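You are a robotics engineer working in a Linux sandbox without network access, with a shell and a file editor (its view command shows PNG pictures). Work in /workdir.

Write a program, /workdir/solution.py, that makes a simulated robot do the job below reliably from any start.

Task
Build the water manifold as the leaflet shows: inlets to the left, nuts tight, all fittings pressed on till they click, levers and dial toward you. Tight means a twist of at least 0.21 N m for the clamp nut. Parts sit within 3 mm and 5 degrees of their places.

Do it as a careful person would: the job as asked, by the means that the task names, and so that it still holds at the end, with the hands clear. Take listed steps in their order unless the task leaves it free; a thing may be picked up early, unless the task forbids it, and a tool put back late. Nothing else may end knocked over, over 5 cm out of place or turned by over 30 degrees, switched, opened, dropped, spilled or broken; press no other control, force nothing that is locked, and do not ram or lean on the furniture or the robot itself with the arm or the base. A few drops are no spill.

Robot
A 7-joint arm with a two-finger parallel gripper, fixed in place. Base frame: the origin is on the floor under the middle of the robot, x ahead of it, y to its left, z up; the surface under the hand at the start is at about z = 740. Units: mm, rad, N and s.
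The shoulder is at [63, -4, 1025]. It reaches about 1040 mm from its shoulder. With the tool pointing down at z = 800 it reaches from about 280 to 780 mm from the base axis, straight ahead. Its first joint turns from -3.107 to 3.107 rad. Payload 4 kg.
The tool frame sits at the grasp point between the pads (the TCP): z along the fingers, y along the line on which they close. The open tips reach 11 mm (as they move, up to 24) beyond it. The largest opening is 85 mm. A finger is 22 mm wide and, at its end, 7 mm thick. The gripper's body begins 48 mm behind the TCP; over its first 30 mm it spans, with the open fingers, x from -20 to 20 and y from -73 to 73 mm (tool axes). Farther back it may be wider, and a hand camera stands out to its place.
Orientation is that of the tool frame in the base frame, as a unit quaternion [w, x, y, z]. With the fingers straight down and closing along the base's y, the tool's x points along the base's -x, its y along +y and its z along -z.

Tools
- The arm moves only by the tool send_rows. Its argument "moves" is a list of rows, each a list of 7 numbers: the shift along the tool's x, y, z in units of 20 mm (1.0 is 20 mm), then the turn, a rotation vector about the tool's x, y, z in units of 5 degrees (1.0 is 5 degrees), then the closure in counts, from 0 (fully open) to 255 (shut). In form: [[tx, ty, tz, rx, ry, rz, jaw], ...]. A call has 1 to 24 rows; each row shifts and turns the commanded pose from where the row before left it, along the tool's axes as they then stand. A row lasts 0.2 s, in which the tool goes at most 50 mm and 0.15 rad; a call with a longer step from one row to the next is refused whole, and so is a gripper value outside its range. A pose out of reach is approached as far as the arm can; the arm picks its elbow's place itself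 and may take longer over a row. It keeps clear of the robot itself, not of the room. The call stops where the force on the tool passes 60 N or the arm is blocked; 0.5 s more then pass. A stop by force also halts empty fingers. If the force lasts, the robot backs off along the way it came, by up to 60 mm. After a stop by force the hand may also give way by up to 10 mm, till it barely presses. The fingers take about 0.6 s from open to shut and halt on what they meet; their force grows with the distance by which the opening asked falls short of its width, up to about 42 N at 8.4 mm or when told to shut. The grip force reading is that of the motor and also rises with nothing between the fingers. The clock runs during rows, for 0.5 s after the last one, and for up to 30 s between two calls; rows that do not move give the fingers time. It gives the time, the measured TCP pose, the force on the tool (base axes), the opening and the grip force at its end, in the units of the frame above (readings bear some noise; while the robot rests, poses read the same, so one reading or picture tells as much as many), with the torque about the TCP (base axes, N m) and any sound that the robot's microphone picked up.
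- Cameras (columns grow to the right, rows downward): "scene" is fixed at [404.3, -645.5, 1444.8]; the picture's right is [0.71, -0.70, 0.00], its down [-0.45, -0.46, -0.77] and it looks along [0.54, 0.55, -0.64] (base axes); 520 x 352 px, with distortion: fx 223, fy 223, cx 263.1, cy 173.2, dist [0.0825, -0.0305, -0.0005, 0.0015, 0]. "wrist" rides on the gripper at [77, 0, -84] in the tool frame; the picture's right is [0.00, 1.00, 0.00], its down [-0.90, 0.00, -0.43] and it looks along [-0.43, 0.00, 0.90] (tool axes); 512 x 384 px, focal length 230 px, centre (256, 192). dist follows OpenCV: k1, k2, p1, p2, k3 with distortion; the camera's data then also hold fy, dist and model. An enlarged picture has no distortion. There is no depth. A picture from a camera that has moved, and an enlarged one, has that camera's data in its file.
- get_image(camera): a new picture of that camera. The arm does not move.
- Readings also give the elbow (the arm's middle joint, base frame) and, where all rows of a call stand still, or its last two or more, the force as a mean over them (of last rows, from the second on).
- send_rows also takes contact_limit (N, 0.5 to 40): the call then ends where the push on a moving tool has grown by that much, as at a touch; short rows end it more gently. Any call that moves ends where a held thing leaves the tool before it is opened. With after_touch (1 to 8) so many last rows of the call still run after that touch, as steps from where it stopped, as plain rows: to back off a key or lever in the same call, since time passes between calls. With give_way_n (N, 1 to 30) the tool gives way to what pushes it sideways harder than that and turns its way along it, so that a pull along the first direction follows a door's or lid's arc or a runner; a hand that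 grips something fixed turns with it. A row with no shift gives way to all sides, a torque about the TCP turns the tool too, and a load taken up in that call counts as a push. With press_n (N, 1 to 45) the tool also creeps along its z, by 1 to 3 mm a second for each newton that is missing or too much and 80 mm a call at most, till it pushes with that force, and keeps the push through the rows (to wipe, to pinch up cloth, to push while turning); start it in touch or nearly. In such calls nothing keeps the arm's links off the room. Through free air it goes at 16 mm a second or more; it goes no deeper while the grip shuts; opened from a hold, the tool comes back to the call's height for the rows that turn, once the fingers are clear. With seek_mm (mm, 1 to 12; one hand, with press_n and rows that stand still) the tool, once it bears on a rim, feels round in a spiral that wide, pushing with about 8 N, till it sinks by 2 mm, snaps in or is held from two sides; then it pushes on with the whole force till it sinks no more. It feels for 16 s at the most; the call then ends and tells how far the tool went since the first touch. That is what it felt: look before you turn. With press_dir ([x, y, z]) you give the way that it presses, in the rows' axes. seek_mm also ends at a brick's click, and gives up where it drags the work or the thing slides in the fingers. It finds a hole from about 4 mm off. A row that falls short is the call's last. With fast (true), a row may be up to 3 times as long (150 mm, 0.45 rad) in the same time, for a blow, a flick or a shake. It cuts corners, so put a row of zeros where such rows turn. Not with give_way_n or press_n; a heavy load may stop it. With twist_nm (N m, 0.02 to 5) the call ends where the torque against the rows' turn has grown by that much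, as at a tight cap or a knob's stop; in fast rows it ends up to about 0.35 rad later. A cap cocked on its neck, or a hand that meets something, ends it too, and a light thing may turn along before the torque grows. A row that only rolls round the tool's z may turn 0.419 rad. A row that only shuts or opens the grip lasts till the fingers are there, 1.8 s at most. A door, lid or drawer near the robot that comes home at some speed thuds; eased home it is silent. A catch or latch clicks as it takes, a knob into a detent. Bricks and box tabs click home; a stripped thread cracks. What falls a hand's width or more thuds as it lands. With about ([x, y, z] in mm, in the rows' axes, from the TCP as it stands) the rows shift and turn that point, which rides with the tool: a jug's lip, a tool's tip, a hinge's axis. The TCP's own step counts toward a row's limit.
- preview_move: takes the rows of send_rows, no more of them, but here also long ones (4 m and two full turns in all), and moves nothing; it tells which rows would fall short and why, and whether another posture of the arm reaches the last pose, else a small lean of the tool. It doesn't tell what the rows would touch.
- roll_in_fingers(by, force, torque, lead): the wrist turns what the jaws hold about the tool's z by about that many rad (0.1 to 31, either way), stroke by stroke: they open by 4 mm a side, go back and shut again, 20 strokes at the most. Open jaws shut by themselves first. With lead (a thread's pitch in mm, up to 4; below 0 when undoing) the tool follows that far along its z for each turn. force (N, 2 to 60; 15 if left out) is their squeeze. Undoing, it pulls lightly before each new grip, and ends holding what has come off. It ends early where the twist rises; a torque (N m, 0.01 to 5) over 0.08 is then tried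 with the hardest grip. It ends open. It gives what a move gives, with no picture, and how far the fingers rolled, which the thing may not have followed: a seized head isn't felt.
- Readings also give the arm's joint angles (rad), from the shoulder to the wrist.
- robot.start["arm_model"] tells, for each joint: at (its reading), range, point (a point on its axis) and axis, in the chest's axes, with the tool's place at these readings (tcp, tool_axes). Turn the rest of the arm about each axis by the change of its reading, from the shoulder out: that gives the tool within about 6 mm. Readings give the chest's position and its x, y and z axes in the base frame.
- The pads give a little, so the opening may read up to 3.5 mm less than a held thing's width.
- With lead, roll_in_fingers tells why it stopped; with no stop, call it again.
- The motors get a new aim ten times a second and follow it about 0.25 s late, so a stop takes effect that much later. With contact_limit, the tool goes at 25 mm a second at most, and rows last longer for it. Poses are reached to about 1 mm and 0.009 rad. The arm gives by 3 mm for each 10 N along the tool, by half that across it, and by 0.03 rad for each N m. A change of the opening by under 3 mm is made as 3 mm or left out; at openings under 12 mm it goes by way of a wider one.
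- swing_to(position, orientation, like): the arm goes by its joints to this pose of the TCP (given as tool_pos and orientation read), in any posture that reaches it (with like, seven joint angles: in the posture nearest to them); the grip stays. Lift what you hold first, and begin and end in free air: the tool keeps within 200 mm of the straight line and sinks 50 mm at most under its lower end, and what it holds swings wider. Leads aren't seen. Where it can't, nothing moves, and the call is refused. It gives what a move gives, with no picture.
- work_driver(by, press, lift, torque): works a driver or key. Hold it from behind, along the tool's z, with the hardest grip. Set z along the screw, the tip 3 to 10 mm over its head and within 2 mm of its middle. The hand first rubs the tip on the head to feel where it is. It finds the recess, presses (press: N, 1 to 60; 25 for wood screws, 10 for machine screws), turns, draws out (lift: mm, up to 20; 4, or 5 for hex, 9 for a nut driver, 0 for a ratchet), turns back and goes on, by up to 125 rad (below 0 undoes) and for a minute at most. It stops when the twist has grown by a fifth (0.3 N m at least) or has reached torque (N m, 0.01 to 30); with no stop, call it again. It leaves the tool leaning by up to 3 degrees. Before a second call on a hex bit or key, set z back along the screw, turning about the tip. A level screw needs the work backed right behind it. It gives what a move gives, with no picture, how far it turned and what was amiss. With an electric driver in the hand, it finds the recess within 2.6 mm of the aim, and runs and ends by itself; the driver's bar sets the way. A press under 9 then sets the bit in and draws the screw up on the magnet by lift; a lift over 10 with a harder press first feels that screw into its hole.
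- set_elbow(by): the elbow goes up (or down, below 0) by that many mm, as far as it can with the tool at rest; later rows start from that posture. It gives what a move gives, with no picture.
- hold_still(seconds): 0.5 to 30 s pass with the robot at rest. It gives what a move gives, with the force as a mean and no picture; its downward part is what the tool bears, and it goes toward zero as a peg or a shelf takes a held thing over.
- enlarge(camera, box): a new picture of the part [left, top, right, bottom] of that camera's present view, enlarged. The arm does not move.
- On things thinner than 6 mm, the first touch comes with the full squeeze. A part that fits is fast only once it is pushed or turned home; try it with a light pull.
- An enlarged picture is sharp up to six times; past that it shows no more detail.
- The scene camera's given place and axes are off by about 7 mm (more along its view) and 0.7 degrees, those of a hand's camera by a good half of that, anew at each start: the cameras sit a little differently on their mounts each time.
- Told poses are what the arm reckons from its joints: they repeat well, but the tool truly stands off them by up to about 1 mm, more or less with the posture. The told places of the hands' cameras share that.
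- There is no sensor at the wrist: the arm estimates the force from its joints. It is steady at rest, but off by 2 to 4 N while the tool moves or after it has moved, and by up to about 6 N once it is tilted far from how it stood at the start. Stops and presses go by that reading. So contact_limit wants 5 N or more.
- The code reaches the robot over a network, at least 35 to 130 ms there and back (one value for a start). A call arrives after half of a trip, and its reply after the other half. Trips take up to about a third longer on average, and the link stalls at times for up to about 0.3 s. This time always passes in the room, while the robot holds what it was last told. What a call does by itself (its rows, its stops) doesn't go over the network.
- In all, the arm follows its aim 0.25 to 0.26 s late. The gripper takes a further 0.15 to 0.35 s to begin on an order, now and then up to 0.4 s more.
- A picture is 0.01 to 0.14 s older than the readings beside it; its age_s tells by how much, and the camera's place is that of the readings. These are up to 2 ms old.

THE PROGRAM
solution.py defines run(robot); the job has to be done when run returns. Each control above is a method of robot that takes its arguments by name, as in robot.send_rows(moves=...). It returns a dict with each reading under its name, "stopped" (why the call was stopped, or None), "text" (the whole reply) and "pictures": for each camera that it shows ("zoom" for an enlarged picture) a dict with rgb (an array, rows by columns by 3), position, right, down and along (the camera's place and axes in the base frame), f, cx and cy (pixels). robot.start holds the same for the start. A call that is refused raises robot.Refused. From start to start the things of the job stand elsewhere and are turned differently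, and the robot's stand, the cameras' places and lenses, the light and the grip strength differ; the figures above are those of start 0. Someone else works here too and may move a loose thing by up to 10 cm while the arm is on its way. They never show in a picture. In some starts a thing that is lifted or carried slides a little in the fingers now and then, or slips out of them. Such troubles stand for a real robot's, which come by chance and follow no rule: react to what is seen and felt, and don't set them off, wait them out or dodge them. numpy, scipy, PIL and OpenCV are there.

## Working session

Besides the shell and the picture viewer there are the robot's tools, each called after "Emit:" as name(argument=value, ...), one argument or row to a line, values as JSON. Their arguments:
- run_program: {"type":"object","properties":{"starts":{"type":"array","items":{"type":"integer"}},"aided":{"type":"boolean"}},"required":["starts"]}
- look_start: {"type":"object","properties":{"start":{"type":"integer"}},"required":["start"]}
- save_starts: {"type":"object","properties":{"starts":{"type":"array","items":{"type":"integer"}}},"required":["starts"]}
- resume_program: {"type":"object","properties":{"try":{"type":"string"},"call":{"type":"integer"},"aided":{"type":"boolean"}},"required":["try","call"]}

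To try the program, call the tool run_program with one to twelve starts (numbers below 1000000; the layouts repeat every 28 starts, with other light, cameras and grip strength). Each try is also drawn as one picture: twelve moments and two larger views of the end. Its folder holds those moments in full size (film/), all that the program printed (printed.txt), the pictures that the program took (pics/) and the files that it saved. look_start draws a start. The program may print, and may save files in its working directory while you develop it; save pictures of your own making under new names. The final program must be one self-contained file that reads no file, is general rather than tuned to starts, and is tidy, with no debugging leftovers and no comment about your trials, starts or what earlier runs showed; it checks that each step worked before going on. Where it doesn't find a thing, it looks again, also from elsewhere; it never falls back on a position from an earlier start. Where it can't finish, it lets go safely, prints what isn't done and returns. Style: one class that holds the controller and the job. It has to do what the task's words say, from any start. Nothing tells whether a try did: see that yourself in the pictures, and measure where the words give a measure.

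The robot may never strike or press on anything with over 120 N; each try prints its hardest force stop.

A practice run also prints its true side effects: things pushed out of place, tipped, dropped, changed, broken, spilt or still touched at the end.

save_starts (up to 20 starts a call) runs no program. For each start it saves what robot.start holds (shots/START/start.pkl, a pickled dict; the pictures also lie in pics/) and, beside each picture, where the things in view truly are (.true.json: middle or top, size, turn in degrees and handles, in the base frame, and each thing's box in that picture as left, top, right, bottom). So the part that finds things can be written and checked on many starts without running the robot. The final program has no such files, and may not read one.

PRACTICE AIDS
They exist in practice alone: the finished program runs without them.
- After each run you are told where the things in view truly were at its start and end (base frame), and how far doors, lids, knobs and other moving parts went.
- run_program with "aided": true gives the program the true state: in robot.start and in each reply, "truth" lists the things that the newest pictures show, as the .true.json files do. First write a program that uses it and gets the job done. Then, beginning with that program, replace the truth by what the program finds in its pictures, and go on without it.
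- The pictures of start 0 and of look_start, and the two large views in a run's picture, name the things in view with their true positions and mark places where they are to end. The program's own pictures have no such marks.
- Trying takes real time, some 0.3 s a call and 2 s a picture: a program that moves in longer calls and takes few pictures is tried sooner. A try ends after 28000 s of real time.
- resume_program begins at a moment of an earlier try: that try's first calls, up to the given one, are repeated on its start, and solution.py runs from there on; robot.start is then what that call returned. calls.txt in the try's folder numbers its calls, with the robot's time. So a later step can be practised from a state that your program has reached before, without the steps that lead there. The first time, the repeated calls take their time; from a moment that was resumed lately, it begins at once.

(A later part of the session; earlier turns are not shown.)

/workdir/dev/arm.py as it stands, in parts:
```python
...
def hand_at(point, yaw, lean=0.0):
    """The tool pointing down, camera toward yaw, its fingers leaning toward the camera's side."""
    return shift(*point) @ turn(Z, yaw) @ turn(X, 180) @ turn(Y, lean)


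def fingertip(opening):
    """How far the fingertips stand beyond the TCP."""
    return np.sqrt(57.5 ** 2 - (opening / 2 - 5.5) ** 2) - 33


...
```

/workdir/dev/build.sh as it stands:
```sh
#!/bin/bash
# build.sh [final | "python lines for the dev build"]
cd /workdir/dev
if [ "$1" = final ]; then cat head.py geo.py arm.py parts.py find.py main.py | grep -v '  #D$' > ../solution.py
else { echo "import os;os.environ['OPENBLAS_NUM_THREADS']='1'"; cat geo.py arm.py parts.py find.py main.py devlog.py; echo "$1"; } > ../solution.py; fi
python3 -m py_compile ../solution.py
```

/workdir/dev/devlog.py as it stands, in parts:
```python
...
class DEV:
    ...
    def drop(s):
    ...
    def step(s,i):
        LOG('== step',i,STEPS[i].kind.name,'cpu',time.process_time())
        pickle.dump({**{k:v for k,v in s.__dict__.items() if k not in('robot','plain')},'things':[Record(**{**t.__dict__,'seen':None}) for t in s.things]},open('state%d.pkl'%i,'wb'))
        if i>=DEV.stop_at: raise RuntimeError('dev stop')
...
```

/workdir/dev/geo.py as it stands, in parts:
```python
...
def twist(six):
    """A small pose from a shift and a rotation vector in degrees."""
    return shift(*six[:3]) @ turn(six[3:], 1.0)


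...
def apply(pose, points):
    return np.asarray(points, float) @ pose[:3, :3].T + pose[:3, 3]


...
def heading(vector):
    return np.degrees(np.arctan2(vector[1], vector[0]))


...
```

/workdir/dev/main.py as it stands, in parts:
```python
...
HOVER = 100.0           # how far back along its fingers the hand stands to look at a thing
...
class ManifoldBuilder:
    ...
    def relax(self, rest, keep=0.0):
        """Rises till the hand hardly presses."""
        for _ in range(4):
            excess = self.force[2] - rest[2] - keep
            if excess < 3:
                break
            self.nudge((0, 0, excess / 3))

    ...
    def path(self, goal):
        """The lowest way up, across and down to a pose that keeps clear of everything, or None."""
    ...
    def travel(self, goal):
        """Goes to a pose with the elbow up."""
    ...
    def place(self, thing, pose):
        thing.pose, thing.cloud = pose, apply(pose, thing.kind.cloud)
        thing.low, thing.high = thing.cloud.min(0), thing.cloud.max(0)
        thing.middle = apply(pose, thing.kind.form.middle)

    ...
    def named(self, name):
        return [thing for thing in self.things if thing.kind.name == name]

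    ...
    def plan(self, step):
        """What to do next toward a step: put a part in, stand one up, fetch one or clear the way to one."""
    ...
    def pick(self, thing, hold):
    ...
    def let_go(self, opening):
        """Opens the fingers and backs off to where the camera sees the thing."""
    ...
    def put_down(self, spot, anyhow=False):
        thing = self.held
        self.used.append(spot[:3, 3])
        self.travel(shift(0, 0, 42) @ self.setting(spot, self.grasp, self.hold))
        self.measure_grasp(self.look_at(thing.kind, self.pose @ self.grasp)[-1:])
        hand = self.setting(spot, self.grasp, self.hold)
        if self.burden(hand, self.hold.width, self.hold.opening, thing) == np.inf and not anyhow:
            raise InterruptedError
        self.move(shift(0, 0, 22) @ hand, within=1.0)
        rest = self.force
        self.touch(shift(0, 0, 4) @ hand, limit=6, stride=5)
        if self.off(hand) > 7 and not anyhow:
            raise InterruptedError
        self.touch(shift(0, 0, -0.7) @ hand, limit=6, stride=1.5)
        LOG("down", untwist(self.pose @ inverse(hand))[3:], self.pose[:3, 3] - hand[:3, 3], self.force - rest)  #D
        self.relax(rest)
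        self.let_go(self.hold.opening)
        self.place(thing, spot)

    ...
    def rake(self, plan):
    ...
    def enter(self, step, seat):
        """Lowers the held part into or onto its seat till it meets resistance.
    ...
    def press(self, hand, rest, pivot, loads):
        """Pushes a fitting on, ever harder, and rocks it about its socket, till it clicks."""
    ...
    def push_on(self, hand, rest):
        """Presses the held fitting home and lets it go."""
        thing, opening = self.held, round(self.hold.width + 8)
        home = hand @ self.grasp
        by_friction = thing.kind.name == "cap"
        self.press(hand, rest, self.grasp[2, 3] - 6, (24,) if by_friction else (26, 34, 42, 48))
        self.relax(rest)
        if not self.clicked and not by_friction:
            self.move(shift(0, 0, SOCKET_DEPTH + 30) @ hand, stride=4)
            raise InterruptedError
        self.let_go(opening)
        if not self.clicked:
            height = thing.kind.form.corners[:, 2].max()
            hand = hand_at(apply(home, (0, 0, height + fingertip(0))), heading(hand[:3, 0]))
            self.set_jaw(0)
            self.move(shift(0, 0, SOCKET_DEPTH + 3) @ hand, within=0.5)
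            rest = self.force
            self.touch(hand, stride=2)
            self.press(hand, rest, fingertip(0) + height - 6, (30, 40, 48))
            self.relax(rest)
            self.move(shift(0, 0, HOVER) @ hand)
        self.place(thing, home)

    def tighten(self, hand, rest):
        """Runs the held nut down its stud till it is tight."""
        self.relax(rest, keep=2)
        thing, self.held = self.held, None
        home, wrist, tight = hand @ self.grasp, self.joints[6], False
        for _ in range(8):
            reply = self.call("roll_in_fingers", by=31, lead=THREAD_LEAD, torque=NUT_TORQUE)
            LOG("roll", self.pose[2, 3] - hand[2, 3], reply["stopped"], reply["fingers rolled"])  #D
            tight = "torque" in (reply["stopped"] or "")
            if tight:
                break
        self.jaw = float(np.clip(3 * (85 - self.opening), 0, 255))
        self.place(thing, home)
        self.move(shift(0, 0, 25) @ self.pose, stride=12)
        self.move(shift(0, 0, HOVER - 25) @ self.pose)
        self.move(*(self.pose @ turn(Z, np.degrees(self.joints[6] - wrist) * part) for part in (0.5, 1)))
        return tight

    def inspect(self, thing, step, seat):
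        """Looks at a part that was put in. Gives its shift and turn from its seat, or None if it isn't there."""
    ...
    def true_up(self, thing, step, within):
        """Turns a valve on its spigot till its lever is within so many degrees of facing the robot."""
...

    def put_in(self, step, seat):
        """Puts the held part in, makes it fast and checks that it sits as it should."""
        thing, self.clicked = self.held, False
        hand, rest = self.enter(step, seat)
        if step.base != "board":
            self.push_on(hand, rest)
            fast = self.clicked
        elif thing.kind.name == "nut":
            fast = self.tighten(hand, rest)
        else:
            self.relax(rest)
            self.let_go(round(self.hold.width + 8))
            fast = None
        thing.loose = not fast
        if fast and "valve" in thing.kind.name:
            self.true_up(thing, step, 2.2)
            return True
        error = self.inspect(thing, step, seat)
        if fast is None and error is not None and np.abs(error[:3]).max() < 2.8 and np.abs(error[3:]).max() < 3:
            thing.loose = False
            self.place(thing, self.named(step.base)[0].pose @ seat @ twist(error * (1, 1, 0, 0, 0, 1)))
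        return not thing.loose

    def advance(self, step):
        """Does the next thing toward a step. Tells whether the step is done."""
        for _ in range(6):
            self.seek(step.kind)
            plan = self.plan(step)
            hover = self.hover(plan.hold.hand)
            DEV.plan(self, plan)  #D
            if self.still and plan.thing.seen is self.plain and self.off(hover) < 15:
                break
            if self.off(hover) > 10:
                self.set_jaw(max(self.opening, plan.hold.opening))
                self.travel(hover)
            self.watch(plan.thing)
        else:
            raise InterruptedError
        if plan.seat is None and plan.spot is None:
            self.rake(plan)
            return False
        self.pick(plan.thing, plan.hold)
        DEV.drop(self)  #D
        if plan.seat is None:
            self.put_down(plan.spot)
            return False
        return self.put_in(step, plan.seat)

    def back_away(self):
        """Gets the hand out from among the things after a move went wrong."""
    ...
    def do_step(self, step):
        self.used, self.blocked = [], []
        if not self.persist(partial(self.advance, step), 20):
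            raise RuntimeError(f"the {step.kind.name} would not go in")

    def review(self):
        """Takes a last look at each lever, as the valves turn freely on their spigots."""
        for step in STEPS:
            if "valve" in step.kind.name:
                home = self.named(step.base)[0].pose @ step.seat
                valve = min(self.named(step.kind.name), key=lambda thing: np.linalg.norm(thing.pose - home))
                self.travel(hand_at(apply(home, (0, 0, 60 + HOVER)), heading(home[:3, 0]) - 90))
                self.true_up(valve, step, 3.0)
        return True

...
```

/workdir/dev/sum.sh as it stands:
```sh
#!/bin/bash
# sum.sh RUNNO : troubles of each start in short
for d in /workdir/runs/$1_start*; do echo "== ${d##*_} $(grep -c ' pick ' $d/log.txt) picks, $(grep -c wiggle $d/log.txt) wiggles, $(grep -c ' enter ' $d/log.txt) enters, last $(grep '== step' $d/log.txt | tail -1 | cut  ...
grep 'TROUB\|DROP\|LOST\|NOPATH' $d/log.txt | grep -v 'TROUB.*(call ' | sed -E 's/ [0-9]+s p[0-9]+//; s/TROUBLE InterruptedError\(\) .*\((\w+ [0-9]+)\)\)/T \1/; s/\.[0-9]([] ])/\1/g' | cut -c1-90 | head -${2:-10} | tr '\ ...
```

```bash
cd /workdir; python3 - <<'E'
import sys;sys.path.insert(0,'dev');from ed import *
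cut('main.py','    def put_in(self, step, seat):','    def advance(self, step):','''    def put_in(self, step, seat):
        """Puts the held part in, makes it fast and checks that it sits as it should."""
        thing, self.clicked = self.held, False
        hand, rest = self.enter(step, seat)
        if step.base != "board":
            self.push_on(hand, rest)
        elif thing.kind.name == "nut":
            self.tighten(hand, rest)
        else:
            self.relax(rest)
            self.let_go(round(self.hold.width + 8))
        if "valve" in thing.kind.name and not thing.loose:
            self.true_up(thing, step, 2.2)
            return
        error = self.inspect(thing, step, seat)
        if thing.kind.long and error is not None and np.abs(error[:3]).max() < 2.8 and np.abs(error[3:]).max() < 3:
            thing.loose = False
            self.place(thing, self.named(step.base)[0].pose @ seat @ twist(error * (1, 1, 0, 0, 0, 1)))

    def seated(self, step):
        """The part that a step has put in, or None."""
        home = apply(self.named(step.base)[0].pose, step.seat[:3, 3])
        return next((thing for thing in self.named(step.kind.name)
                     if not thing.loose and np.linalg.norm(thing.pose[:3, 3] - home) < 20), None)

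''')
sub('main.py',[
('''        """Does the next thing toward a step. Tells whether the step is done."""
''','''        """Does the next thing toward a step. Tells whether the step was found done."""
        if self.seated(step):
            return True
'''),
('''            self.rake(plan)
            return False
        self.pick(plan.thing, plan.hold)
        DEV.drop(self)  #D
        if plan.seat is None:
            self.put_down(plan.spot)
            return False
        return self.put_in(step, plan.seat)
''','''            self.rake(plan)
        else:
            self.pick(plan.thing, plan.hold)
            DEV.drop(self)  #D
            if plan.seat is None:
                self.put_down(plan.spot)
            else:
                self.put_in(step, plan.seat)
        return False
'''),
('''                home = self.named(step.base)[0].pose @ step.seat
                valve = min(self.named(step.kind.name), key=lambda thing: np.linalg.norm(thing.pose - home))
                self.travel(hand_at(apply(home, (0, 0, 60 + HOVER)), heading(home[:3, 0]) - 90))
''','''                valve = self.seated(step)
                self.travel(hand_at(apply(valve.pose, (0, 0, 60 + HOVER)), heading(valve.pose[:3, 0]) - 90))
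'''),
('''        self.relax(rest)
        if not self.clicked and not by_friction:''','''        thing.loose = not self.clicked
        self.relax(rest)
        if not self.clicked and not by_friction:'''),
('''            self.press(hand, rest, fingertip(0) + height - 6, (30, 40, 48))
''','''            self.press(hand, rest, fingertip(0) + height - 6, (30, 40, 48))
            thing.loose = not self.clicked
'''),
("        home, wrist, tight = hand @ self.grasp, self.joints[6], False\n","        home, wrist = hand @ self.grasp, self.joints[6]\n"),
('''            tight = "torque" in (reply["stopped"] or "")
            if tight:
                break
''','''            if "torque" in (reply["stopped"] or ""):
                thing.loose = False
                break
'''),
('''(0.5, 1)))
        return tight
''','''(0.5, 1)))
'''),
("partial(self.advance, step), 20)","partial(self.advance, step), 24)"),
])
E
dev/build.sh; timeout 550 python3 dev/t3.py /workdir/runs/027_start{1,10,11,12,13,14,15,16,17,18,6,7}/state0.pkl /workdir/runs/026_start{2,3,4,8,9}/state0.pkl /workdir/runs/025_start5/state0.pkl /workdir/runs/024_start{0,19}/state0.pkl 2>&1 | cut -c1-170
```

```text
027_start1 m m fm xxRfm m fm sm sm sm Fsm m m sm sm Fsm Fsm Fsm fsm cpu 14 worst 0.7 rows 1796 [ 53.  77. 134. 243.]
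027_start10 m m m m m m sm fsm Fsm Fsm m fm sm sm fsm Fsm Fsm fsm cpu 14 worst 1.7 rows 1583 [ 53.  80. 114. 133.]
027_start11 m m m m m m sm sm sm Fsm m fm fsm fsm Fsm Fsm Fsm sm cpu 13 worst 1.2 rows 1625 [ 53.  88. 158. 243.]
027_start12 m m m Rfm m m sm sm fsm fsm m m sm sm Fsm Fsm Fsm fsm cpu 11 worst 0.6 rows 1655 [ 53.  89.  98. 186.]
027_start13 m m m fm m fm sm sm sm fsm m fm sm sm sm sm Fsm sm cpu 11 worst 0.5 rows 1641 [ 74.  78.  99. 246.]
027_start14 m m m Rfm m m sm sm Fsm Fsm m m sm Fsm Fsm Fsm Fsm sm cpu 14 worst 1.7 rows 1601 [ 53.  97. 201. 353.]
027_start15 m m m Rfm m fm Fsm Fsm Fsm fsm m fm sm Fsm Fsm Fsm Fsm sm cpu 22 worst 2.5 rows 1854 [ 53.  78. 134. 135.]
027_start16 m m m m m fm sm sm fsm Fsm m m sm sm sm fsm Fsm sm cpu 12 worst 1.0 rows 1599 [ 73.  81. 132. 182.]
027_start17 m m m m m m sm Fsm fsm Fsm m m sm sm sm sm Fsm fsm cpu 10 worst 0.5 rows 1558 [ 53.  76. 149. 243.]
027_start18 m m m fm m fm sm sm fsm Fsm m m sm sm sm fsm Fsm fsm cpu 14 worst 1.7 rows 1529 [ 53.  97. 165. 243.]
027_start6 m m m Rfm m fm sm fsm Fsm Fsm m fm sm Fsm Fsm Fsm fsm sm cpu 17 worst 0.9 rows 1657 [ 53.  80. 111. 164.]
027_start7 m m m m m m sm fsm Fsm Fsm m m sm sm fsm Fsm Fsm sm cpu 12 worst 1.3 rows 1582 [ 53.  89. 132. 185.]
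026_start2 m m m Rfm m m sm sm Fsm Fsm m m sm sm sm Fsm Fsm sm cpu 11 worst 0.9 rows 1668 [ 59.  77. 102. 249.]
026_start3 m m m m m m sm fsm Fsm fsm m m sm sm sm sm fsm sm cpu 10 worst 0.9 rows 1437 [ 71.  78. 122. 183.]
026_start4 m m m Rm m m sm Fsm fsm Fsm m fm sm sm sm fsm Fsm fsm cpu 14 worst 0.9 rows 1640 [ 53.  88. 142. 245.]
026_start8 m m m m m m sm sm Fsm Fsm m m sm sm sm Fsm Fsm fsm cpu 11 worst 0.7 rows 1513 [ 53.  75. 117. 178.]
026_start9 m m m fm m fm sm sm sm fsm m m sm sm Fsm Fsm fsm sm cpu 14 worst 1.8 rows 1618 [ 73.  97. 183. 243.]
025_start5 m m m !RuntimeError('no strap cpu 0 worst 0.2 rows 99 [0. 0. 0. 0.]
024_start0 m m m m m m sm sm sm sm m m sm sm fsm Fsm Fsm sm cpu 10 worst 1.4 rows 1427 [ 74.  97. 123. 131.]
024_start19 m m m Rfm m m sm sm Fsm Fsm m m sm sm sm Fsm Fsm fsm cpu 8 worst 0.8 rows 1596 [ 53.  81. 101. 104.]
```

Emit:
run_program(
  starts=[48,49,50,51,52,53,54,55,56,57,58,59],
)

```text
start 48: the program ran to its end; ended at 1914 s after 1067 calls; force stops 0; side effects: none; picture: runs/029_start48/film.png
truly, at the start (base frame, mm): red manifold bar middle [417.0, 563.0, 762.0], turned -51.0 degrees; blue manifold bar middle [385.0, 496.0, 762.0], turned -46.0 degrees; clamp strap middle [190.0, 781.0, 745.0], turned -138.0 degrees; clamp strap middle [655.0, 393.0, 745.0], turned 178.0 degrees; red push-fit valve middle [132.0, 449.0, 751.0], turned -170.0 degrees; red push-fit valve middle [18.0, 724.0, 751.0], turned 39.0 degrees; white stop cap middle [-17.0, 651.0, 753.0], turned 22.0 degrees; red push-fit valve middle [23.0, 832.0, 751.0], turned 110.0 degrees; red push-fit valve middle [123.0, 581.0, 751.0], turned -168.0 degrees; white stop cap middle [136.0, 664.0, 753.0], turned -90.0 degrees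; blue push-fit valve middle [549.0, 207.0, 751.0], turned 138.0 degrees; blue push-fit valve middle [717.0, 150.0, 751.0], turned -133.0 degrees; blue push-fit valve middle [660.0, 208.0, 751.0], turned -107.0 degrees; pressure gauge middle [413.0, 172.0, 751.0], turned -49.0 degrees; blue push-fit valve middle [485.0, 276.0, 753.0], turned -59.0 degrees; blue push-fit valve middle [573.0, 128.0, 751.0], turned -131.0 degrees
truly, at the end (base frame, mm): red manifold bar middle [345.0, 433.0, 786.0], turned -45.0 degrees; blue manifold bar middle [287.0, 377.0, 786.0], turned -45.0 degrees; clamp strap middle [432.0, 291.0, 795.0], turned -135.0 degrees; clamp strap middle [219.0, 502.0, 795.0], turned -135.0 degrees; red push-fit valve middle [304.0, 466.0, 822.0], turned -44.0 degrees; red push-fit valve middle [272.0, 497.0, 822.0], turned -45.0 degrees; white stop cap middle [432.0, 346.0, 806.0], turned 157.0 degrees; red push-fit valve middle [397.0, 372.0, 822.0], turned -44.0 degrees; red push-fit valve middle [366.0, 404.0, 822.0], turned -44.0 degrees; white stop cap middle [339.0, 439.0, 806.0], turned -165.0 degrees; blue push-fit valve middle [245.0, 410.0, 822.0], turned -44.0 degrees; blue push-fit valve middle [369.0, 286.0, 822.0], turned -45.0 degrees; blue push-fit valve middle [338.0, 317.0, 822.0], turned -44.0 degrees; pressure gauge middle [311.0, 352.0, 827.0], turned -45.0 degrees; blue push-fit valve middle [214.0, 441.0, 822.0], turned -44.0 degrees; blue push-fit valve middle [276.0, 379.0, 822.0], turned -45.0 degrees
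troubles 0 calls 1067 t 1913 cpu 40 wall 1698

start 49: the program ran to its end; ended at 1876 s after 1098 calls; force stops 0; side effects: none; picture: runs/029_start49/film.png
truly, at the start (base frame, mm): red manifold bar middle [545.0, 410.0, 762.0], turned 134.0 degrees; blue manifold bar middle [505.0, 378.0, 762.0], turned -45.0 degrees; clamp strap middle [26.0, 563.0, 745.0], turned -46.0 degrees; clamp strap middle [865.0, 151.0, 745.0], turned 56.0 degrees; red push-fit valve middle [205.0, 367.0, 751.0], turned -18.0 degrees; red push-fit valve middle [112.0, 562.0, 751.0], turned 134.0 degrees; white stop cap middle [62.0, 676.0, 753.0], turned 27.0 degrees; red push-fit valve middle [248.0, 637.0, 751.0], turned -143.0 degrees; red push-fit valve middle [289.0, 553.0, 751.0], turned -64.0 degrees; white stop cap middle [428.0, 718.0, 753.0], turned -62.0 degrees; blue push-fit valve middle [496.0, 56.0, 751.0], turned 109.0 degrees; blue push-fit valve middle [733.0, 240.0, 751.0], turned -140.0 degrees; blue push-fit valve middle [641.0, 5.0, 751.0], turned -102.0 degrees; pressure gauge middle [699.0, 68.0, 751.0], turned -135.0 degrees; blue push-fit valve middle [652.0, 162.0, 751.0], turned -26.0 degrees; blue push-fit valve middle [722.0, -69.0, 751.0], turned -113.0 degrees
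truly, at the end (base frame, mm): red manifold bar middle [415.0, 364.0, 786.0], turned -45.0 degrees; blue manifold bar middle [359.0, 306.0, 786.0], turned -45.0 degrees; clamp strap middle [290.0, 432.0, 795.0], turned -135.0 degrees; clamp strap middle [503.0, 219.0, 795.0], turned 45.0 degrees; red push-fit valve middle [435.0, 334.0, 822.0], turned -44.0 degrees; red push-fit valve middle [373.0, 397.0, 822.0], turned -46.0 degrees; white stop cap middle [408.0, 370.0, 806.0], turned 14.0 degrees; red push-fit valve middle [466.0, 304.0, 822.0], turned -46.0 degrees; red push-fit valve middle [342.0, 428.0, 822.0], turned -44.0 degrees; white stop cap middle [502.0, 277.0, 806.0], turned -108.0 degrees; blue push-fit valve middle [317.0, 339.0, 822.0], turned -45.0 degrees; blue push-fit valve middle [410.0, 246.0, 822.0], turned -44.0 degrees; blue push-fit valve middle [286.0, 370.0, 822.0], turned -45.0 degrees; pressure gauge middle [383.0, 281.0, 827.0], turned -45.0 degrees; blue push-fit valve middle [348.0, 308.0, 822.0], turned -45.0 degrees; blue push-fit valve middle [441.0, 215.0, 822.0], turned -44.0 degrees
troubles 1 calls 1098 t 1875 cpu 39 wall 1709

start 50: the program ran to its end; ended at 808 s after 356 calls; force stops 0; side effects: mf hot3 is still touched; picture: runs/029_start50/film.png
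truly, at the start (base frame, mm): red manifold bar middle [492.0, 577.0, 762.0], turned -36.0 degrees; blue manifold bar middle [491.0, 463.0, 762.0], turned -43.0 degrees; clamp strap middle [284.0, 749.0, 745.0], turned -28.0 degrees; clamp strap middle [743.0, 431.0, 745.0], turned 52.0 degrees; red push-fit valve middle [213.0, 694.0, 751.0], turned 162.0 degrees; red push-fit valve middle [53.0, 634.0, 751.0], turned 44.0 degrees; white stop cap middle [153.0, 462.0, 753.0], turned -30.0 degrees; red push-fit valve middle [234.0, 359.0, 751.0], turned 10.0 degrees; red push-fit valve middle [96.0, 711.0, 751.0], turned 79.0 degrees; white stop cap middle [146.0, 590.0, 753.0], turned -4.0 degrees; blue push-fit valve middle [449.0, 216.0, 753.0], turned -128.0 degrees; blue push-fit valve middle [712.0, 108.0, 751.0], turned -139.0 degrees; blue push-fit valve middle [817.0, 181.0, 751.0], turned 130.0 degrees; pressure gauge middle [631.0, 31.0, 751.0], turned -18.0 degrees; blue push-fit valve middle [730.0, 203.0, 751.0], turned -115.0 degrees; blue push-fit valve middle [533.0, 129.0, 751.0], turned -102.0 degrees
truly, at the end (base frame, mm): red manifold bar middle [416.0, 433.0, 786.0], turned -45.0 degrees; blue manifold bar middle [358.0, 376.0, 786.0], turned -45.0 degrees; clamp strap middle [502.0, 291.0, 795.0], turned -135.0 degrees; clamp strap middle [291.0, 502.0, 795.0], turned 45.0 degrees; red push-fit valve middle [221.0, 580.0, 751.0], turned -150.0 degrees; red push-fit valve middle [53.0, 634.0, 751.0], turned 44.0 degrees; white stop cap middle [153.0, 462.0, 753.0], turned -30.0 degrees; red push-fit valve middle [535.0, 235.0, 982.0], turned -123.0 degrees; red push-fit valve middle [96.0, 711.0, 751.0], turned 79.0 degrees; white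 stop cap middle [146.0, 590.0, 753.0], turned -4.0 degrees; blue push-fit valve middle [449.0, 216.0, 753.0], turned -128.0 degrees; blue push-fit valve middle [712.0, 108.0, 751.0], turned -139.0 degrees; blue push-fit valve middle [817.0, 181.0, 751.0], turned 130.0 degrees; pressure gauge middle [631.0, 31.0, 751.0], turned -18.0 degrees; blue push-fit valve middle [730.0, 203.0, 751.0], turned -115.0 degrees; blue push-fit valve middle [533.0, 129.0, 751.0], turned -102.0 degrees
Not finished: the red valve would not go in. Still to be put in: red valve, red valve, red valve, red valve, cap, cap, blue valve, blue valve, blue valve, blue valve, blue valve, gauge
troubles 28 calls 331 t 805 cpu 21 wall 730

start 51: the program ran to its end; ended at 1789 s after 1069 calls; force stops 0; side effects: none; picture: runs/029_start51/film.png
truly, at the start (base frame, mm): red manifold bar middle [525.0, 491.0, 762.0], turned -43.0 degrees; blue manifold bar middle [402.0, 489.0, 762.0], turned -45.0 degrees; clamp strap middle [293.0, 773.0, 745.0], turned -96.0 degrees; clamp strap middle [748.0, 232.0, 745.0], turned -142.0 degrees; red push-fit valve middle [104.0, 742.0, 751.0], turned 74.0 degrees; red push-fit valve middle [285.0, 255.0, 751.0], turned 119.0 degrees; white stop cap middle [99.0, 432.0, 753.0], turned -98.0 degrees; red push-fit valve middle [171.0, 579.0, 751.0], turned 98.0 degrees; red push-fit valve middle [184.0, 379.0, 751.0], turned 151.0 degrees; white stop cap middle [18.0, 682.0, 753.0], turned -29.0 degrees; blue push-fit valve middle [593.0, 58.0, 751.0], turned 24.0 degrees; blue push-fit valve middle [679.0, 109.0, 751.0], turned 157.0 degrees; blue push-fit valve middle [557.0, 228.0, 751.0], turned 171.0 degrees; pressure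 gauge middle [648.0, 281.0, 751.0], turned 89.0 degrees; blue push-fit valve middle [786.0, 62.0, 751.0], turned 44.0 degrees; blue push-fit valve middle [357.0, 179.0, 751.0], turned 69.0 degrees
truly, at the end (base frame, mm): red manifold bar middle [380.0, 398.0, 786.0], turned -45.0 degrees; blue manifold bar middle [323.0, 341.0, 786.0], turned -45.0 degrees; clamp strap middle [467.0, 255.0, 795.0], turned -135.0 degrees; clamp strap middle [255.0, 467.0, 795.0], turned -135.0 degrees; red push-fit valve middle [400.0, 369.0, 822.0], turned -43.0 degrees; red push-fit valve middle [307.0, 462.0, 822.0], turned -44.0 degrees; white stop cap middle [374.0, 405.0, 806.0], turned 6.0 degrees; red push-fit valve middle [338.0, 431.0, 822.0], turned -46.0 degrees; red push-fit valve middle [432.0, 338.0, 822.0], turned -44.0 degrees; white stop cap middle [467.0, 311.0, 806.0], turned 76.0 degrees; blue push-fit valve middle [312.0, 343.0, 822.0], turned -47.0 degrees; blue push-fit valve middle [374.0, 281.0, 822.0], turned -45.0 degrees; blue push-fit valve middle [250.0, 405.0, 822.0], turned -43.0 degrees; pressure gauge middle [348.0, 316.0, 827.0], turned -45.0 degrees; blue push-fit valve middle [405.0, 249.0, 822.0], turned -45.0 degrees; blue push-fit valve middle [281.0, 374.0, 822.0], turned -45.0 degrees
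troubles 1 calls 1069 t 1788 cpu 42 wall 1604

start 52: the program ran to its end; ended at 309 s after 223 calls; force stops 0; side effects: none; picture: runs/029_start52/film.png
truly, at the start (base frame, mm): red manifold bar middle [583.0, 415.0, 762.0], turned -43.0 degrees; blue manifold bar middle [468.0, 411.0, 762.0], turned -46.0 degrees; clamp strap middle [297.0, 725.0, 745.0], turned 131.0 degrees; clamp strap middle [822.0, 195.0, 745.0], turned 84.0 degrees; red push-fit valve middle [375.0, 194.0, 751.0], turned 130.0 degrees; red push-fit valve middle [265.0, 272.0, 751.0], turned -63.0 degrees; white stop cap middle [109.0, 656.0, 753.0], turned -39.0 degrees; red push-fit valve middle [123.0, 728.0, 751.0], turned -47.0 degrees; red push-fit valve middle [196.0, 552.0, 751.0], turned -84.0 degrees; white stop cap middle [55.0, 477.0, 753.0], turned -173.0 degrees; blue push-fit valve middle [585.0, 157.0, 751.0], turned 74.0 degrees; blue push-fit valve middle [331.0, 237.0, 751.0], turned -171.0 degrees; blue push-fit valve middle [560.0, -8.0, 751.0], turned -62.0 degrees; pressure gauge middle [412.0, 144.0, 751.0], turned -161.0 degrees; blue push-fit valve middle [801.0, 46.0, 751.0], turned -33.0 degrees; blue push-fit valve middle [500.0, 91.0, 751.0], turned -106.0 degrees
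truly, at the end (base frame, mm): red manifold bar middle [415.0, 363.0, 786.0], turned -45.0 degrees; blue manifold bar middle [357.0, 306.0, 786.0], turned -45.0 degrees; clamp strap middle [291.0, 431.0, 795.0], turned 45.0 degrees; clamp strap middle [781.0, 197.0, 745.0], turned 82.0 degrees; red push-fit valve middle [375.0, 194.0, 751.0], turned 130.0 degrees; red push-fit valve middle [265.0, 272.0, 751.0], turned -63.0 degrees; white stop cap middle [109.0, 656.0, 753.0], turned -39.0 degrees; red push-fit valve middle [123.0, 728.0, 751.0], turned -47.0 degrees; red push-fit valve middle [196.0, 552.0, 751.0], turned -84.0 degrees; white stop cap middle [55.0, 477.0, 753.0], turned -173.0 degrees; blue push-fit valve middle [585.0, 157.0, 751.0], turned 74.0 degrees; blue push-fit valve middle [331.0, 237.0, 751.0], turned -171.0 degrees; blue push-fit valve middle [560.0, -8.0, 751.0], turned -62.0 degrees; pressure gauge middle [412.0, 144.0, 751.0], turned -161.0 degrees; blue push-fit valve middle [600.0, 80.0, 751.0], turned 60.0 degrees; blue push-fit valve middle [500.0, 91.0, 751.0], turned -106.0 degrees
Not finished: no strap can be taken from where it lies. Still to be put in: strap, nut, nut, red valve, red valve, red valve, red valve, cap, cap, blue valve, blue valve, blue valve, blue valve, blue valve, gauge
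troubles 2 calls 223 t 308 cpu 13 wall 298

start 53: the program ran to its end; ended at 1942 s after 1145 calls; force stops 0; side effects: none; picture: runs/029_start53/film.png
truly, at the start (base frame, mm): red manifold bar middle [540.0, 431.0, 762.0], turned -40.0 degrees; blue manifold bar middle [470.0, 404.0, 762.0], turned -45.0 degrees; clamp strap middle [206.0, 602.0, 745.0], turned 155.0 degrees; clamp strap middle [630.0, 53.0, 745.0], turned -15.0 degrees; red push-fit valve middle [309.0, 638.0, 751.0], turned 103.0 degrees; red push-fit valve middle [94.0, 512.0, 751.0], turned -107.0 degrees; white stop cap middle [266.0, 757.0, 753.0], turned 76.0 degrees; red push-fit valve middle [119.0, 692.0, 751.0], turned 64.0 degrees; red push-fit valve middle [303.0, 265.0, 751.0], turned 174.0 degrees; white stop cap middle [213.0, 504.0, 753.0], turned -140.0 degrees; blue push-fit valve middle [531.0, 172.0, 751.0], turned -60.0 degrees; blue push-fit valve middle [368.0, 173.0, 751.0], turned -144.0 degrees; blue push-fit valve middle [758.0, 293.0, 751.0], turned -85.0 degrees; pressure gauge middle [723.0, 175.0, 751.0], turned 112.0 degrees; blue push-fit valve middle [718.0, -28.0, 751.0], turned -28.0 degrees; blue push-fit valve middle [433.0, 89.0, 751.0], turned 39.0 degrees
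truly, at the end (base frame, mm): red manifold bar middle [416.0, 363.0, 786.0], turned -45.0 degrees; blue manifold bar middle [359.0, 306.0, 786.0], turned -45.0 degrees; clamp strap middle [290.0, 432.0, 795.0], turned -135.0 degrees; clamp strap middle [503.0, 219.0, 795.0], turned 45.0 degrees; red push-fit valve middle [437.0, 333.0, 822.0], turned -44.0 degrees; red push-fit valve middle [468.0, 302.0, 822.0], turned -45.0 degrees; white stop cap middle [503.0, 276.0, 806.0], turned -119.0 degrees; red push-fit valve middle [343.0, 427.0, 822.0], turned -44.0 degrees; red push-fit valve middle [374.0, 396.0, 822.0], turned -44.0 degrees; white stop cap middle [410.0, 369.0, 806.0], turned -155.0 degrees; blue push-fit valve middle [410.0, 246.0, 822.0], turned -46.0 degrees; blue push-fit valve middle [317.0, 339.0, 823.0], turned -45.0 degrees; blue push-fit valve middle [348.0, 308.0, 822.0], turned -45.0 degrees; pressure gauge middle [384.0, 281.0, 827.0], turned -44.0 degrees; blue push-fit valve middle [442.0, 215.0, 822.0], turned -45.0 degrees; blue push-fit valve middle [286.0, 370.0, 822.0], turned -45.0 degrees
troubles 2 calls 1145 t 1941 cpu 54 wall 1743

start 54: the program ran to its end; ended at 1935 s after 1131 calls; force stops 0; side effects: none; picture: runs/029_start54/film.png
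truly, at the start (base frame, mm): red manifold bar middle [546.0, 409.0, 762.0], turned -45.0 degrees; blue manifold bar middle [506.0, 368.0, 762.0], turned -45.0 degrees; clamp strap middle [329.0, 528.0, 745.0], turned 39.0 degrees; clamp strap middle [614.0, 11.0, 745.0], turned -45.0 degrees; red push-fit valve middle [387.0, 189.0, 751.0], turned -161.0 degrees; red push-fit valve middle [146.0, 763.0, 751.0], turned -50.0 degrees; white stop cap middle [255.0, 669.0, 753.0], turned -5.0 degrees; red push-fit valve middle [51.0, 488.0, 751.0], turned -144.0 degrees; red push-fit valve middle [141.0, 425.0, 751.0], turned -27.0 degrees; white stop cap middle [47.0, 580.0, 753.0], turned -154.0 degrees; blue push-fit valve middle [662.0, 397.0, 751.0], turned 130.0 degrees; blue push-fit valve middle [632.0, 89.0, 751.0], turned -66.0 degrees; blue push-fit valve middle [679.0, 176.0, 751.0], turned 68.0 degrees; pressure gauge middle [816.0, 114.0, 751.0], turned 48.0 degrees; blue push-fit valve middle [746.0, 218.0, 751.0], turned -2.0 degrees; blue push-fit valve middle [769.0, -101.0, 751.0], turned -18.0 degrees
truly, at the end (base frame, mm): red manifold bar middle [451.0, 327.0, 786.0], turned -45.0 degrees; blue manifold bar middle [394.0, 271.0, 786.0], turned -45.0 degrees; clamp strap middle [326.0, 397.0, 795.0], turned 45.0 degrees; clamp strap middle [538.0, 184.0, 795.0], turned 44.0 degrees; red push-fit valve middle [410.0, 360.0, 822.0], turned -44.0 degrees; red push-fit valve middle [378.0, 392.0, 822.0], turned -46.0 degrees; white stop cap middle [445.0, 334.0, 806.0], turned -20.0 degrees; red push-fit valve middle [503.0, 267.0, 822.0], turned -46.0 degrees; red push-fit valve middle [472.0, 298.0, 822.0], turned -45.0 degrees; white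 stop cap middle [538.0, 240.0, 806.0], turned -167.0 degrees; blue push-fit valve middle [384.0, 273.0, 822.0], turned -45.0 degrees; blue push-fit valve middle [321.0, 335.0, 822.0], turned -45.0 degrees; blue push-fit valve middle [446.0, 210.0, 822.0], turned -45.0 degrees; pressure gauge middle [419.0, 246.0, 827.0], turned -46.0 degrees; blue push-fit valve middle [353.0, 304.0, 822.0], turned -44.0 degrees; blue push-fit valve middle [477.0, 179.0, 822.0], turned -44.0 degrees
troubles 1 calls 1131 t 1934 cpu 44 wall 1726

start 55: the program ran to its end; ended at 195 s after 118 calls; force stops 0; side effects: none; picture: runs/029_start55/film.png
truly, at the start (base frame, mm): red manifold bar middle [619.0, 22.0, 762.0], turned -89.0 degrees; blue manifold bar middle [568.0, 3.0, 762.0], turned -90.0 degrees; clamp strap middle [667.0, 316.0, 745.0], turned -88.0 degrees; clamp strap middle [590.0, -282.0, 745.0], turned 97.0 degrees; red push-fit valve middle [400.0, 523.0, 751.0], turned 105.0 degrees; red push-fit valve middle [515.0, 312.0, 751.0], turned 4.0 degrees; white stop cap middle [709.0, 408.0, 753.0], turned 1.0 degrees; red push-fit valve middle [591.0, 259.0, 751.0], turned -119.0 degrees; red push-fit valve middle [506.0, 401.0, 751.0], turned -47.0 degrees; white stop cap middle [370.0, 262.0, 753.0], turned -80.0 degrees; blue push-fit valve middle [363.0, 89.0, 751.0], turned 16.0 degrees; blue push-fit valve middle [384.0, -417.0, 751.0], turned 135.0 degrees; blue push-fit valve middle [608.0, -446.0, 751.0], turned -66.0 degrees; pressure gauge middle [576.0, -537.0, 751.0], turned -15.0 degrees; blue push-fit valve middle [361.0, -232.0, 751.0], turned -1.0 degrees; blue push-fit valve middle [484.0, -498.0, 751.0], turned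 34.0 degrees
truly, at the end (base frame, mm): red manifold bar middle [501.0, 12.0, 786.0], turned -90.0 degrees; blue manifold bar middle [602.0, 20.0, 756.0], turned -90.0 degrees; clamp strap middle [667.0, 316.0, 745.0], turned -88.0 degrees; clamp strap middle [590.0, -282.0, 745.0], turned 97.0 degrees; red push-fit valve middle [400.0, 523.0, 751.0], turned 105.0 degrees; red push-fit valve middle [515.0, 312.0, 751.0], turned 4.0 degrees; white stop cap middle [709.0, 408.0, 753.0], turned 1.0 degrees; red push-fit valve middle [591.0, 259.0, 751.0], turned -119.0 degrees; red push-fit valve middle [506.0, 401.0, 751.0], turned -47.0 degrees; white stop cap middle [370.0, 262.0, 753.0], turned -80.0 degrees; blue push-fit valve middle [363.0, 89.0, 751.0], turned 16.0 degrees; blue push-fit valve middle [384.0, -417.0, 751.0], turned 135.0 degrees; blue push-fit valve middle [608.0, -446.0, 751.0], turned -66.0 degrees; pressure gauge middle [576.0, -537.0, 751.0], turned -15.0 degrees; blue push-fit valve middle [361.0, -232.0, 751.0], turned -1.0 degrees; blue push-fit valve middle [484.0, -498.0, 751.0], turned 34.0 degrees
Not finished: no blue bar can be taken from where it lies. Still to be put in: blue bar, strap, strap, nut, nut, red valve, red valve, red valve, red valve, cap, cap, blue valve, blue valve, blue valve, blue valve, blue valve, gauge
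troubles 2 calls 118 t 194 cpu 36 wall 176

start 56: the program ran to its end; ended at 1794 s after 1001 calls; force stops 0; side effects: none; picture: runs/029_start56/film.png
truly, at the start (base frame, mm): red manifold bar middle [625.0, 53.0, 762.0], turned -90.0 degrees; blue manifold bar middle [568.0, 53.0, 762.0], turned -90.0 degrees; clamp strap middle [579.0, 359.0, 745.0], turned -48.0 degrees; clamp strap middle [577.0, -201.0, 745.0], turned -177.0 degrees; red push-fit valve middle [453.0, 432.0, 751.0], turned -12.0 degrees; red push-fit valve middle [683.0, 541.0, 751.0], turned -56.0 degrees; white stop cap middle [321.0, 275.0, 753.0], turned -38.0 degrees; red push-fit valve middle [712.0, 467.0, 751.0], turned 0.0 degrees; red push-fit valve middle [675.0, 138.0, 751.0], turned -178.0 degrees; white stop cap middle [320.0, 154.0, 753.0], turned -30.0 degrees; blue push-fit valve middle [457.0, -201.0, 751.0], turned 180.0 degrees; blue push-fit valve middle [693.0, -19.0, 751.0], turned -100.0 degrees; blue push-fit valve middle [364.0, -73.0, 751.0], turned -8.0 degrees; pressure gauge middle [371.0, -135.0, 751.0], turned 8.0 degrees; blue push-fit valve middle [477.0, -382.0, 751.0], turned -92.0 degrees; blue push-fit valve middle [448.0, -140.0, 753.0], turned -98.0 degrees
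truly, at the end (base frame, mm): red manifold bar middle [501.0, 62.0, 786.0], turned -90.0 degrees; blue manifold bar middle [420.0, 64.0, 786.0], turned -90.0 degrees; clamp strap middle [461.0, -100.0, 795.0], turned 180.0 degrees; clamp strap middle [461.0, 200.0, 795.0], turned 180.0 degrees; red push-fit valve middle [494.0, 115.0, 822.0], turned -89.0 degrees; red push-fit valve middle [494.0, -17.0, 822.0], turned -89.0 degrees; white stop cap middle [501.0, -61.0, 806.0], turned 50.0 degrees; red push-fit valve middle [494.0, 27.0, 822.0], turned -89.0 degrees; red push-fit valve middle [494.0, 159.0, 822.0], turned -90.0 degrees; white stop cap middle [501.0, 71.0, 806.0], turned 30.0 degrees; blue push-fit valve middle [414.0, -15.0, 822.0], turned -89.0 degrees; blue push-fit valve middle [413.0, 161.0, 822.0], turned -89.0 degrees; blue push-fit valve middle [414.0, 73.0, 822.0], turned -90.0 degrees; pressure gauge middle [420.0, 29.0, 827.0], turned -90.0 degrees; blue push-fit valve middle [414.0, 117.0, 822.0], turned -90.0 degrees; blue push-fit valve middle [414.0, -59.0, 822.0], turned -89.0 degrees
troubles 0 calls 1001 t 1793 cpu 46 wall 1627

start 57: the program ran to its end; ended at 205 s after 89 calls; force stops 0; side effects: none; picture: runs/029_start57/film.png
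truly, at the start (base frame, mm): red manifold bar middle [675.0, 3.0, 762.0], turned -90.0 degrees; blue manifold bar middle [618.0, 3.0, 762.0], turned -90.0 degrees; clamp strap middle [769.0, 368.0, 745.0], turned -73.0 degrees; clamp strap middle [606.0, -531.0, 745.0], turned -16.0 degrees; red push-fit valve middle [363.0, -84.0, 751.0], turned 21.0 degrees; red push-fit valve middle [568.0, 393.0, 751.0], turned -19.0 degrees; white stop cap middle [674.0, 383.0, 753.0], turned 143.0 degrees; red push-fit valve middle [681.0, 263.0, 751.0], turned 135.0 degrees; red push-fit valve middle [407.0, 321.0, 751.0], turned 141.0 degrees; white stop cap middle [744.0, 88.0, 753.0], turned -93.0 degrees; blue push-fit valve middle [367.0, -236.0, 751.0], turned -165.0 degrees; blue push-fit valve middle [543.0, -345.0, 751.0], turned 58.0 degrees; blue push-fit valve middle [757.0, -275.0, 751.0], turned 158.0 degrees; pressure gauge middle [634.0, -264.0, 751.0], turned 121.0 degrees; blue push-fit valve middle [618.0, -373.0, 751.0], turned -178.0 degrees; blue push-fit valve middle [609.0, -447.0, 751.0], turned 64.0 degrees
truly, at the end (base frame, mm): red manifold bar middle [675.0, 3.0, 762.0], turned -90.0 degrees; blue manifold bar middle [618.0, 3.0, 762.0], turned -90.0 degrees; clamp strap middle [769.0, 368.0, 745.0], turned -73.0 degrees; clamp strap middle [606.0, -531.0, 745.0], turned -16.0 degrees; red push-fit valve middle [363.0, -84.0, 751.0], turned 21.0 degrees; red push-fit valve middle [568.0, 393.0, 751.0], turned -19.0 degrees; white stop cap middle [674.0, 383.0, 753.0], turned 143.0 degrees; red push-fit valve middle [681.0, 263.0, 751.0], turned 135.0 degrees; red push-fit valve middle [407.0, 321.0, 751.0], turned 141.0 degrees; white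 stop cap middle [511.0, 283.0, 753.0], turned -87.0 degrees; blue push-fit valve middle [367.0, -236.0, 751.0], turned -165.0 degrees; blue push-fit valve middle [543.0, -345.0, 751.0], turned 58.0 degrees; blue push-fit valve middle [757.0, -275.0, 751.0], turned 158.0 degrees; pressure gauge middle [634.0, -264.0, 751.0], turned 121.0 degrees; blue push-fit valve middle [618.0, -373.0, 751.0], turned -178.0 degrees; blue push-fit valve middle [609.0, -447.0, 751.0], turned 64.0 degrees
Not finished: no red bar can be taken from where it lies. Still to be put in: red bar, blue bar, strap, strap, nut, nut, red valve, red valve, red valve, red valve, cap, cap, blue valve, blue valve, blue valve, blue valve, blue valve, gauge
troubles 2 calls 89 t 204 cpu 67 wall 205

start 58: the program ran to its end; ended at 1936 s after 1113 calls; force stops 0; side effects: none; picture: runs/029_start58/film.png
truly, at the start (base frame, mm): red manifold bar middle [678.0, 126.0, 762.0], turned -90.0 degrees; blue manifold bar middle [622.0, 113.0, 762.0], turned -88.0 degrees; clamp strap middle [700.0, 498.0, 745.0], turned -71.0 degrees; clamp strap middle [711.0, -150.0, 745.0], turned 54.0 degrees; red push-fit valve middle [451.0, 590.0, 751.0], turned 77.0 degrees; red push-fit valve middle [632.0, 659.0, 751.0], turned 94.0 degrees; white stop cap middle [586.0, 356.0, 753.0], turned 126.0 degrees; red push-fit valve middle [429.0, 460.0, 751.0], turned 84.0 degrees; red push-fit valve middle [749.0, 283.0, 751.0], turned 3.0 degrees; white stop cap middle [390.0, 135.0, 753.0], turned 89.0 degrees; blue push-fit valve middle [492.0, -214.0, 751.0], turned -72.0 degrees; blue push-fit valve middle [608.0, -253.0, 751.0], turned 115.0 degrees; blue push-fit valve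 middle [383.0, 50.0, 751.0], turned 140.0 degrees; pressure gauge middle [389.0, -127.0, 751.0], turned -11.0 degrees; blue push-fit valve middle [472.0, -310.0, 751.0], turned -58.0 degrees; blue push-fit valve middle [379.0, -317.0, 751.0], turned 164.0 degrees
truly, at the end (base frame, mm): red manifold bar middle [551.0, 113.0, 786.0], turned -90.0 degrees; blue manifold bar middle [470.0, 113.0, 786.0], turned -90.0 degrees; clamp strap middle [510.0, -50.0, 795.0], turned -179.0 degrees; clamp strap middle [511.0, 250.0, 795.0], turned 0.0 degrees; red push-fit valve middle [544.0, 78.0, 822.0], turned -92.0 degrees; red push-fit valve middle [544.0, 34.0, 822.0], turned -91.0 degrees; white stop cap middle [551.0, -10.0, 806.0], turned -171.0 degrees; red push-fit valve middle [544.0, 166.0, 822.0], turned -92.0 degrees; red push-fit valve middle [544.0, 210.0, 822.0], turned -93.0 degrees; white stop cap middle [551.0, 122.0, 806.0], turned 135.0 degrees; blue push-fit valve middle [463.0, 210.0, 822.0], turned -91.0 degrees; blue push-fit valve middle [464.0, -11.0, 822.0], turned -90.0 degrees; blue push-fit valve middle [464.0, 33.0, 822.0], turned -89.0 degrees; pressure gauge middle [470.0, 78.0, 827.0], turned -89.0 degrees; blue push-fit valve middle [464.0, 122.0, 822.0], turned -91.0 degrees; blue push-fit valve middle [464.0, 166.0, 822.0], turned -92.0 degrees
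troubles 2 calls 1113 t 1936 cpu 44 wall 1734

start 59: the program ran to its end; ended at 1815 s after 1022 calls; force stops 0; side effects: none; picture: runs/029_start59/film.png
truly, at the start (base frame, mm): red manifold bar middle [625.0, -47.0, 762.0], turned -90.0 degrees; blue manifold bar middle [560.0, -16.0, 762.0], turned 94.0 degrees; clamp strap middle [649.0, 316.0, 745.0], turned -75.0 degrees; clamp strap middle [467.0, -529.0, 745.0], turned -69.0 degrees; red push-fit valve middle [581.0, 442.0, 751.0], turned -115.0 degrees; red push-fit valve middle [445.0, 360.0, 751.0], turned -126.0 degrees; white stop cap middle [552.0, 294.0, 753.0], turned -161.0 degrees; red push-fit valve middle [471.0, 270.0, 751.0], turned 10.0 degrees; red push-fit valve middle [434.0, 184.0, 751.0], turned 12.0 degrees; white stop cap middle [336.0, 43.0, 753.0], turned 40.0 degrees; blue push-fit valve middle [359.0, -21.0, 751.0], turned 1.0 degrees; blue push-fit valve middle [413.0, -322.0, 751.0], turned 25.0 degrees; blue push-fit valve middle [336.0, -392.0, 751.0], turned 9.0 degrees; pressure gauge middle [345.0, -497.0, 751.0], turned 128.0 degrees; blue push-fit valve middle [316.0, -279.0, 751.0], turned 106.0 degrees; blue push-fit valve middle [677.0, 25.0, 751.0], turned 95.0 degrees
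truly, at the end (base frame, mm): red manifold bar middle [500.0, -37.0, 786.0], turned -90.0 degrees; blue manifold bar middle [420.0, -38.0, 786.0], turned -90.0 degrees; clamp strap middle [461.0, 100.0, 795.0], turned -180.0 degrees; clamp strap middle [461.0, -200.0, 795.0], turned 0.0 degrees; red push-fit valve middle [494.0, -116.0, 822.0], turned -90.0 degrees; red push-fit valve middle [494.0, -72.0, 822.0], turned -91.0 degrees; white stop cap middle [500.0, -160.0, 806.0], turned 135.0 degrees; red push-fit valve middle [494.0, 60.0, 822.0], turned -91.0 degrees; red push-fit valve middle [494.0, 16.0, 822.0], turned -90.0 degrees; white stop cap middle [500.0, -28.0, 806.0], turned 10.0 degrees; blue push-fit valve middle [414.0, 15.0, 822.0], turned -90.0 degrees; blue push-fit valve middle [414.0, 59.0, 822.0], turned -91.0 degrees; blue push-fit valve middle [414.0, -117.0, 822.0], turned -89.0 degrees; pressure gauge middle [420.0, -73.0, 827.0], turned -89.0 degrees; blue push-fit valve middle [414.0, -29.0, 822.0], turned -89.0 degrees; blue push-fit valve middle [414.0, -161.0, 822.0], turned -89.0 degrees
troubles 1 calls 1022 t 1815 cpu 40 wall 1701
```

```bash
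cd /workdir; dev/sum.sh 029 6; echo; tail -n +12 runs/029_start57/log.txt | cut -c1-150 | grep -v "grasp\|down" | tail -22; head -6 runs/029_start57/log.txt | cut -c1-150
```

```text
== start48 32 picks, 2 wiggles, 18 enters, last 17 gauge cpu

== start49 34 picks, 3 wiggles, 18 enters, last 17 gauge cpu
#642 T put_down 1428;#656 LOST cap [160 520 752] 0.26 True;
== start50 11 picks, 0 wiggles, 6 enters, last 6 red valve
#306 DROP red valve [233 327 792];#329 T travel 900;#331 TROUBLE RuntimeError('the red valve would not go in') ((build 1702) (do_step 1679));
== start51 35 picks, 0 wiggles, 18 enters, last 17 gauge cpu
#666 LOST blue valve [540 440 768] 0.28 True;#740 T put_down 1428;
== start52 8 picks, 0 wiggles, 3 enters, last 3 strap cpu
#157 DROP strap [769 191 831];#222 TROUBLE RuntimeError('no strap can be taken from where it lies') ((do_step 1678) (per;
== start53 36 picks, 1 wiggles, 18 enters, last 17 gauge cpu
#317 LOST blue valve [432 89 750] 0.69 False;#623 LOST blue valve [529 173 750] 0.30 False;#698 LOST blue valve [529 173 750] 0.30 False;#1043 T advance 1644;#1062 T advance 1644;
== start54 37 picks, 0 wiggles, 19 enters, last 17 gauge cpu
#868 DROP blue valve [621 67 833];
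== start55 4 picks, 0 wiggles, 1 enters, last 1 blue bar
#77 DROP blue bar [438 -0 876];#101 LOST blue bar [600 20 755] 0.38 True;#117 TROUBLE RuntimeError('no blue bar can be taken from where it lies') ((do_step 1678) (;
== start56 31 picks, 1 wiggles, 18 enters, last 17 gauge cpu
#857 LOST blue valve [520 -240 750] 0.15 True;
== start57 1 picks, 0 wiggles, 0 enters, last 0 red bar
#44 LOST red bar [685 -10 761] 0.16 True;#47 LOST cap [754 78 752] 0.16 True;#50 LOST cap [735 80 752] 0.23 True;#72 LOST red bar [666 -4 761] 0.19 True;#74 LOST red bar [682 -5 761] 0.32 True;#78 T pick 1398;
== start58 34 picks, 0 wiggles, 18 enters, last 17 gauge cpu
#245 DROP red valve [702 141 846];#641 T advance 1644;#716 LOST gauge [389 -129 751] 0.69 False;#959 LOST gauge [386 -135 751] 0.70 False;
== start59 32 picks, 2 wiggles, 18 enters, last 17 gauge cpu
#277 T pick 1398;

#60 130s p27 pick cap 24.80 [0.5 0.4 0.8 -0.2 0.4 0.3]
#70 144s p29 plan red bar [666.8 -4.0 761.9] (to [720.0 -33.0 739.4] up) yaw -1 lean 0 w 30 q [0.3 -0.2 1.2 -0.5]
#72 148s p30 LOST red bar [666.8 -4.0 761.9] 0.19 True
#72 148s p30 find red bar ((1.06 0) (0.92 4) (0.84 89))
#72 148s p30 plan red bar [682.7 -5.3 761.9] mount yaw 88 lean 0 w 40 q [0.2 -0.2 1.2 0.1]
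#74 156s p31 LOST red bar [682.7 -5.3 761.9] 0.32 True
#74 156s p31 find red bar ((1.16 0) (1.08 0) (1.07 1))
#74 156s p31 plan red bar [683.5 -14.5 761.9] mount yaw 88 lean 0 w 40 q [-0.1 0.1 1.2 1.5]
#76 161s p32 plan red bar [683.2 -15.1 761.9] mount yaw 88 lean 0 w 40 q [-0.1 0.1 1.2 1.5]
#78 165s p32 BLOCKED [-0.7 0.3 -10.3 0.2 -0.0 -0.1]
#78 165s p32 TROUBLE InterruptedError() ((persist 1669) (advance 1648) (pick 1398))
#79 167s p32 plan red bar [683.2 -15.1 761.9] mount yaw 268 lean 0 w 40 q [-0.1 0.1 1.2 1.5]
#82 175s p33 LOST red bar [683.2 -15.1 761.9] 0.16 True
#82 175s p33 find red bar ((1.13 0) (1.04 2) (1.01 90))
#82 175s p33 plan red bar [665.8 -3.7 761.9] (to [720.0 -33.0 739.4] up) yaw -1 lean 0 w 30 q [0.6 -0.5 1.3 -1.3]
#85 184s p34 LOST red bar [665.8 -3.7 761.9] 0.22 True
#85 184s p34 find red bar ((1.07 0) (0.97 0) (0.84 89))
#85 184s p34 plan red bar [682.8 -5.3 761.9] mount yaw 268 lean 0 w 40 q [0.3 -0.2 1.2 0.1]
#88 193s p35 LOST red bar [682.8 -5.3 761.9] 0.17 True
#88 193s p35 find red bar ((1.08 90) (1.07 0) (1.04 2))
#88 193s p35 TROUBLE RuntimeError('no red bar can be taken from where it lies') ((do_step 1678) (persist 1669) (advance 1634) (plan 1384))
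#89 204s p35 end
#24 31s p15 find board ((1.17 0) (0.84 0) (0.82 0))
#24 31s p15 find red bar ((1.37 0) (1.02 0) (0.86 0))
#24 31s p15 find blue bar ((1.28 0) (0.95 0) (0.84 0))
#24 31s p15 find leaflet ((1.51 6) (1.49 7) (1.27 7))
#41 68s p20 calibrate -0.64 [4.4 -1.7 6.3 0.1 0.0 0.7 0.7 -4.3 -0.5] 0.49 9
#41 68s p20 find red valve ((1.61 89) (1.61 89) (1.53 89) (1.48 89) (0.94 90) (0.88 90))
```

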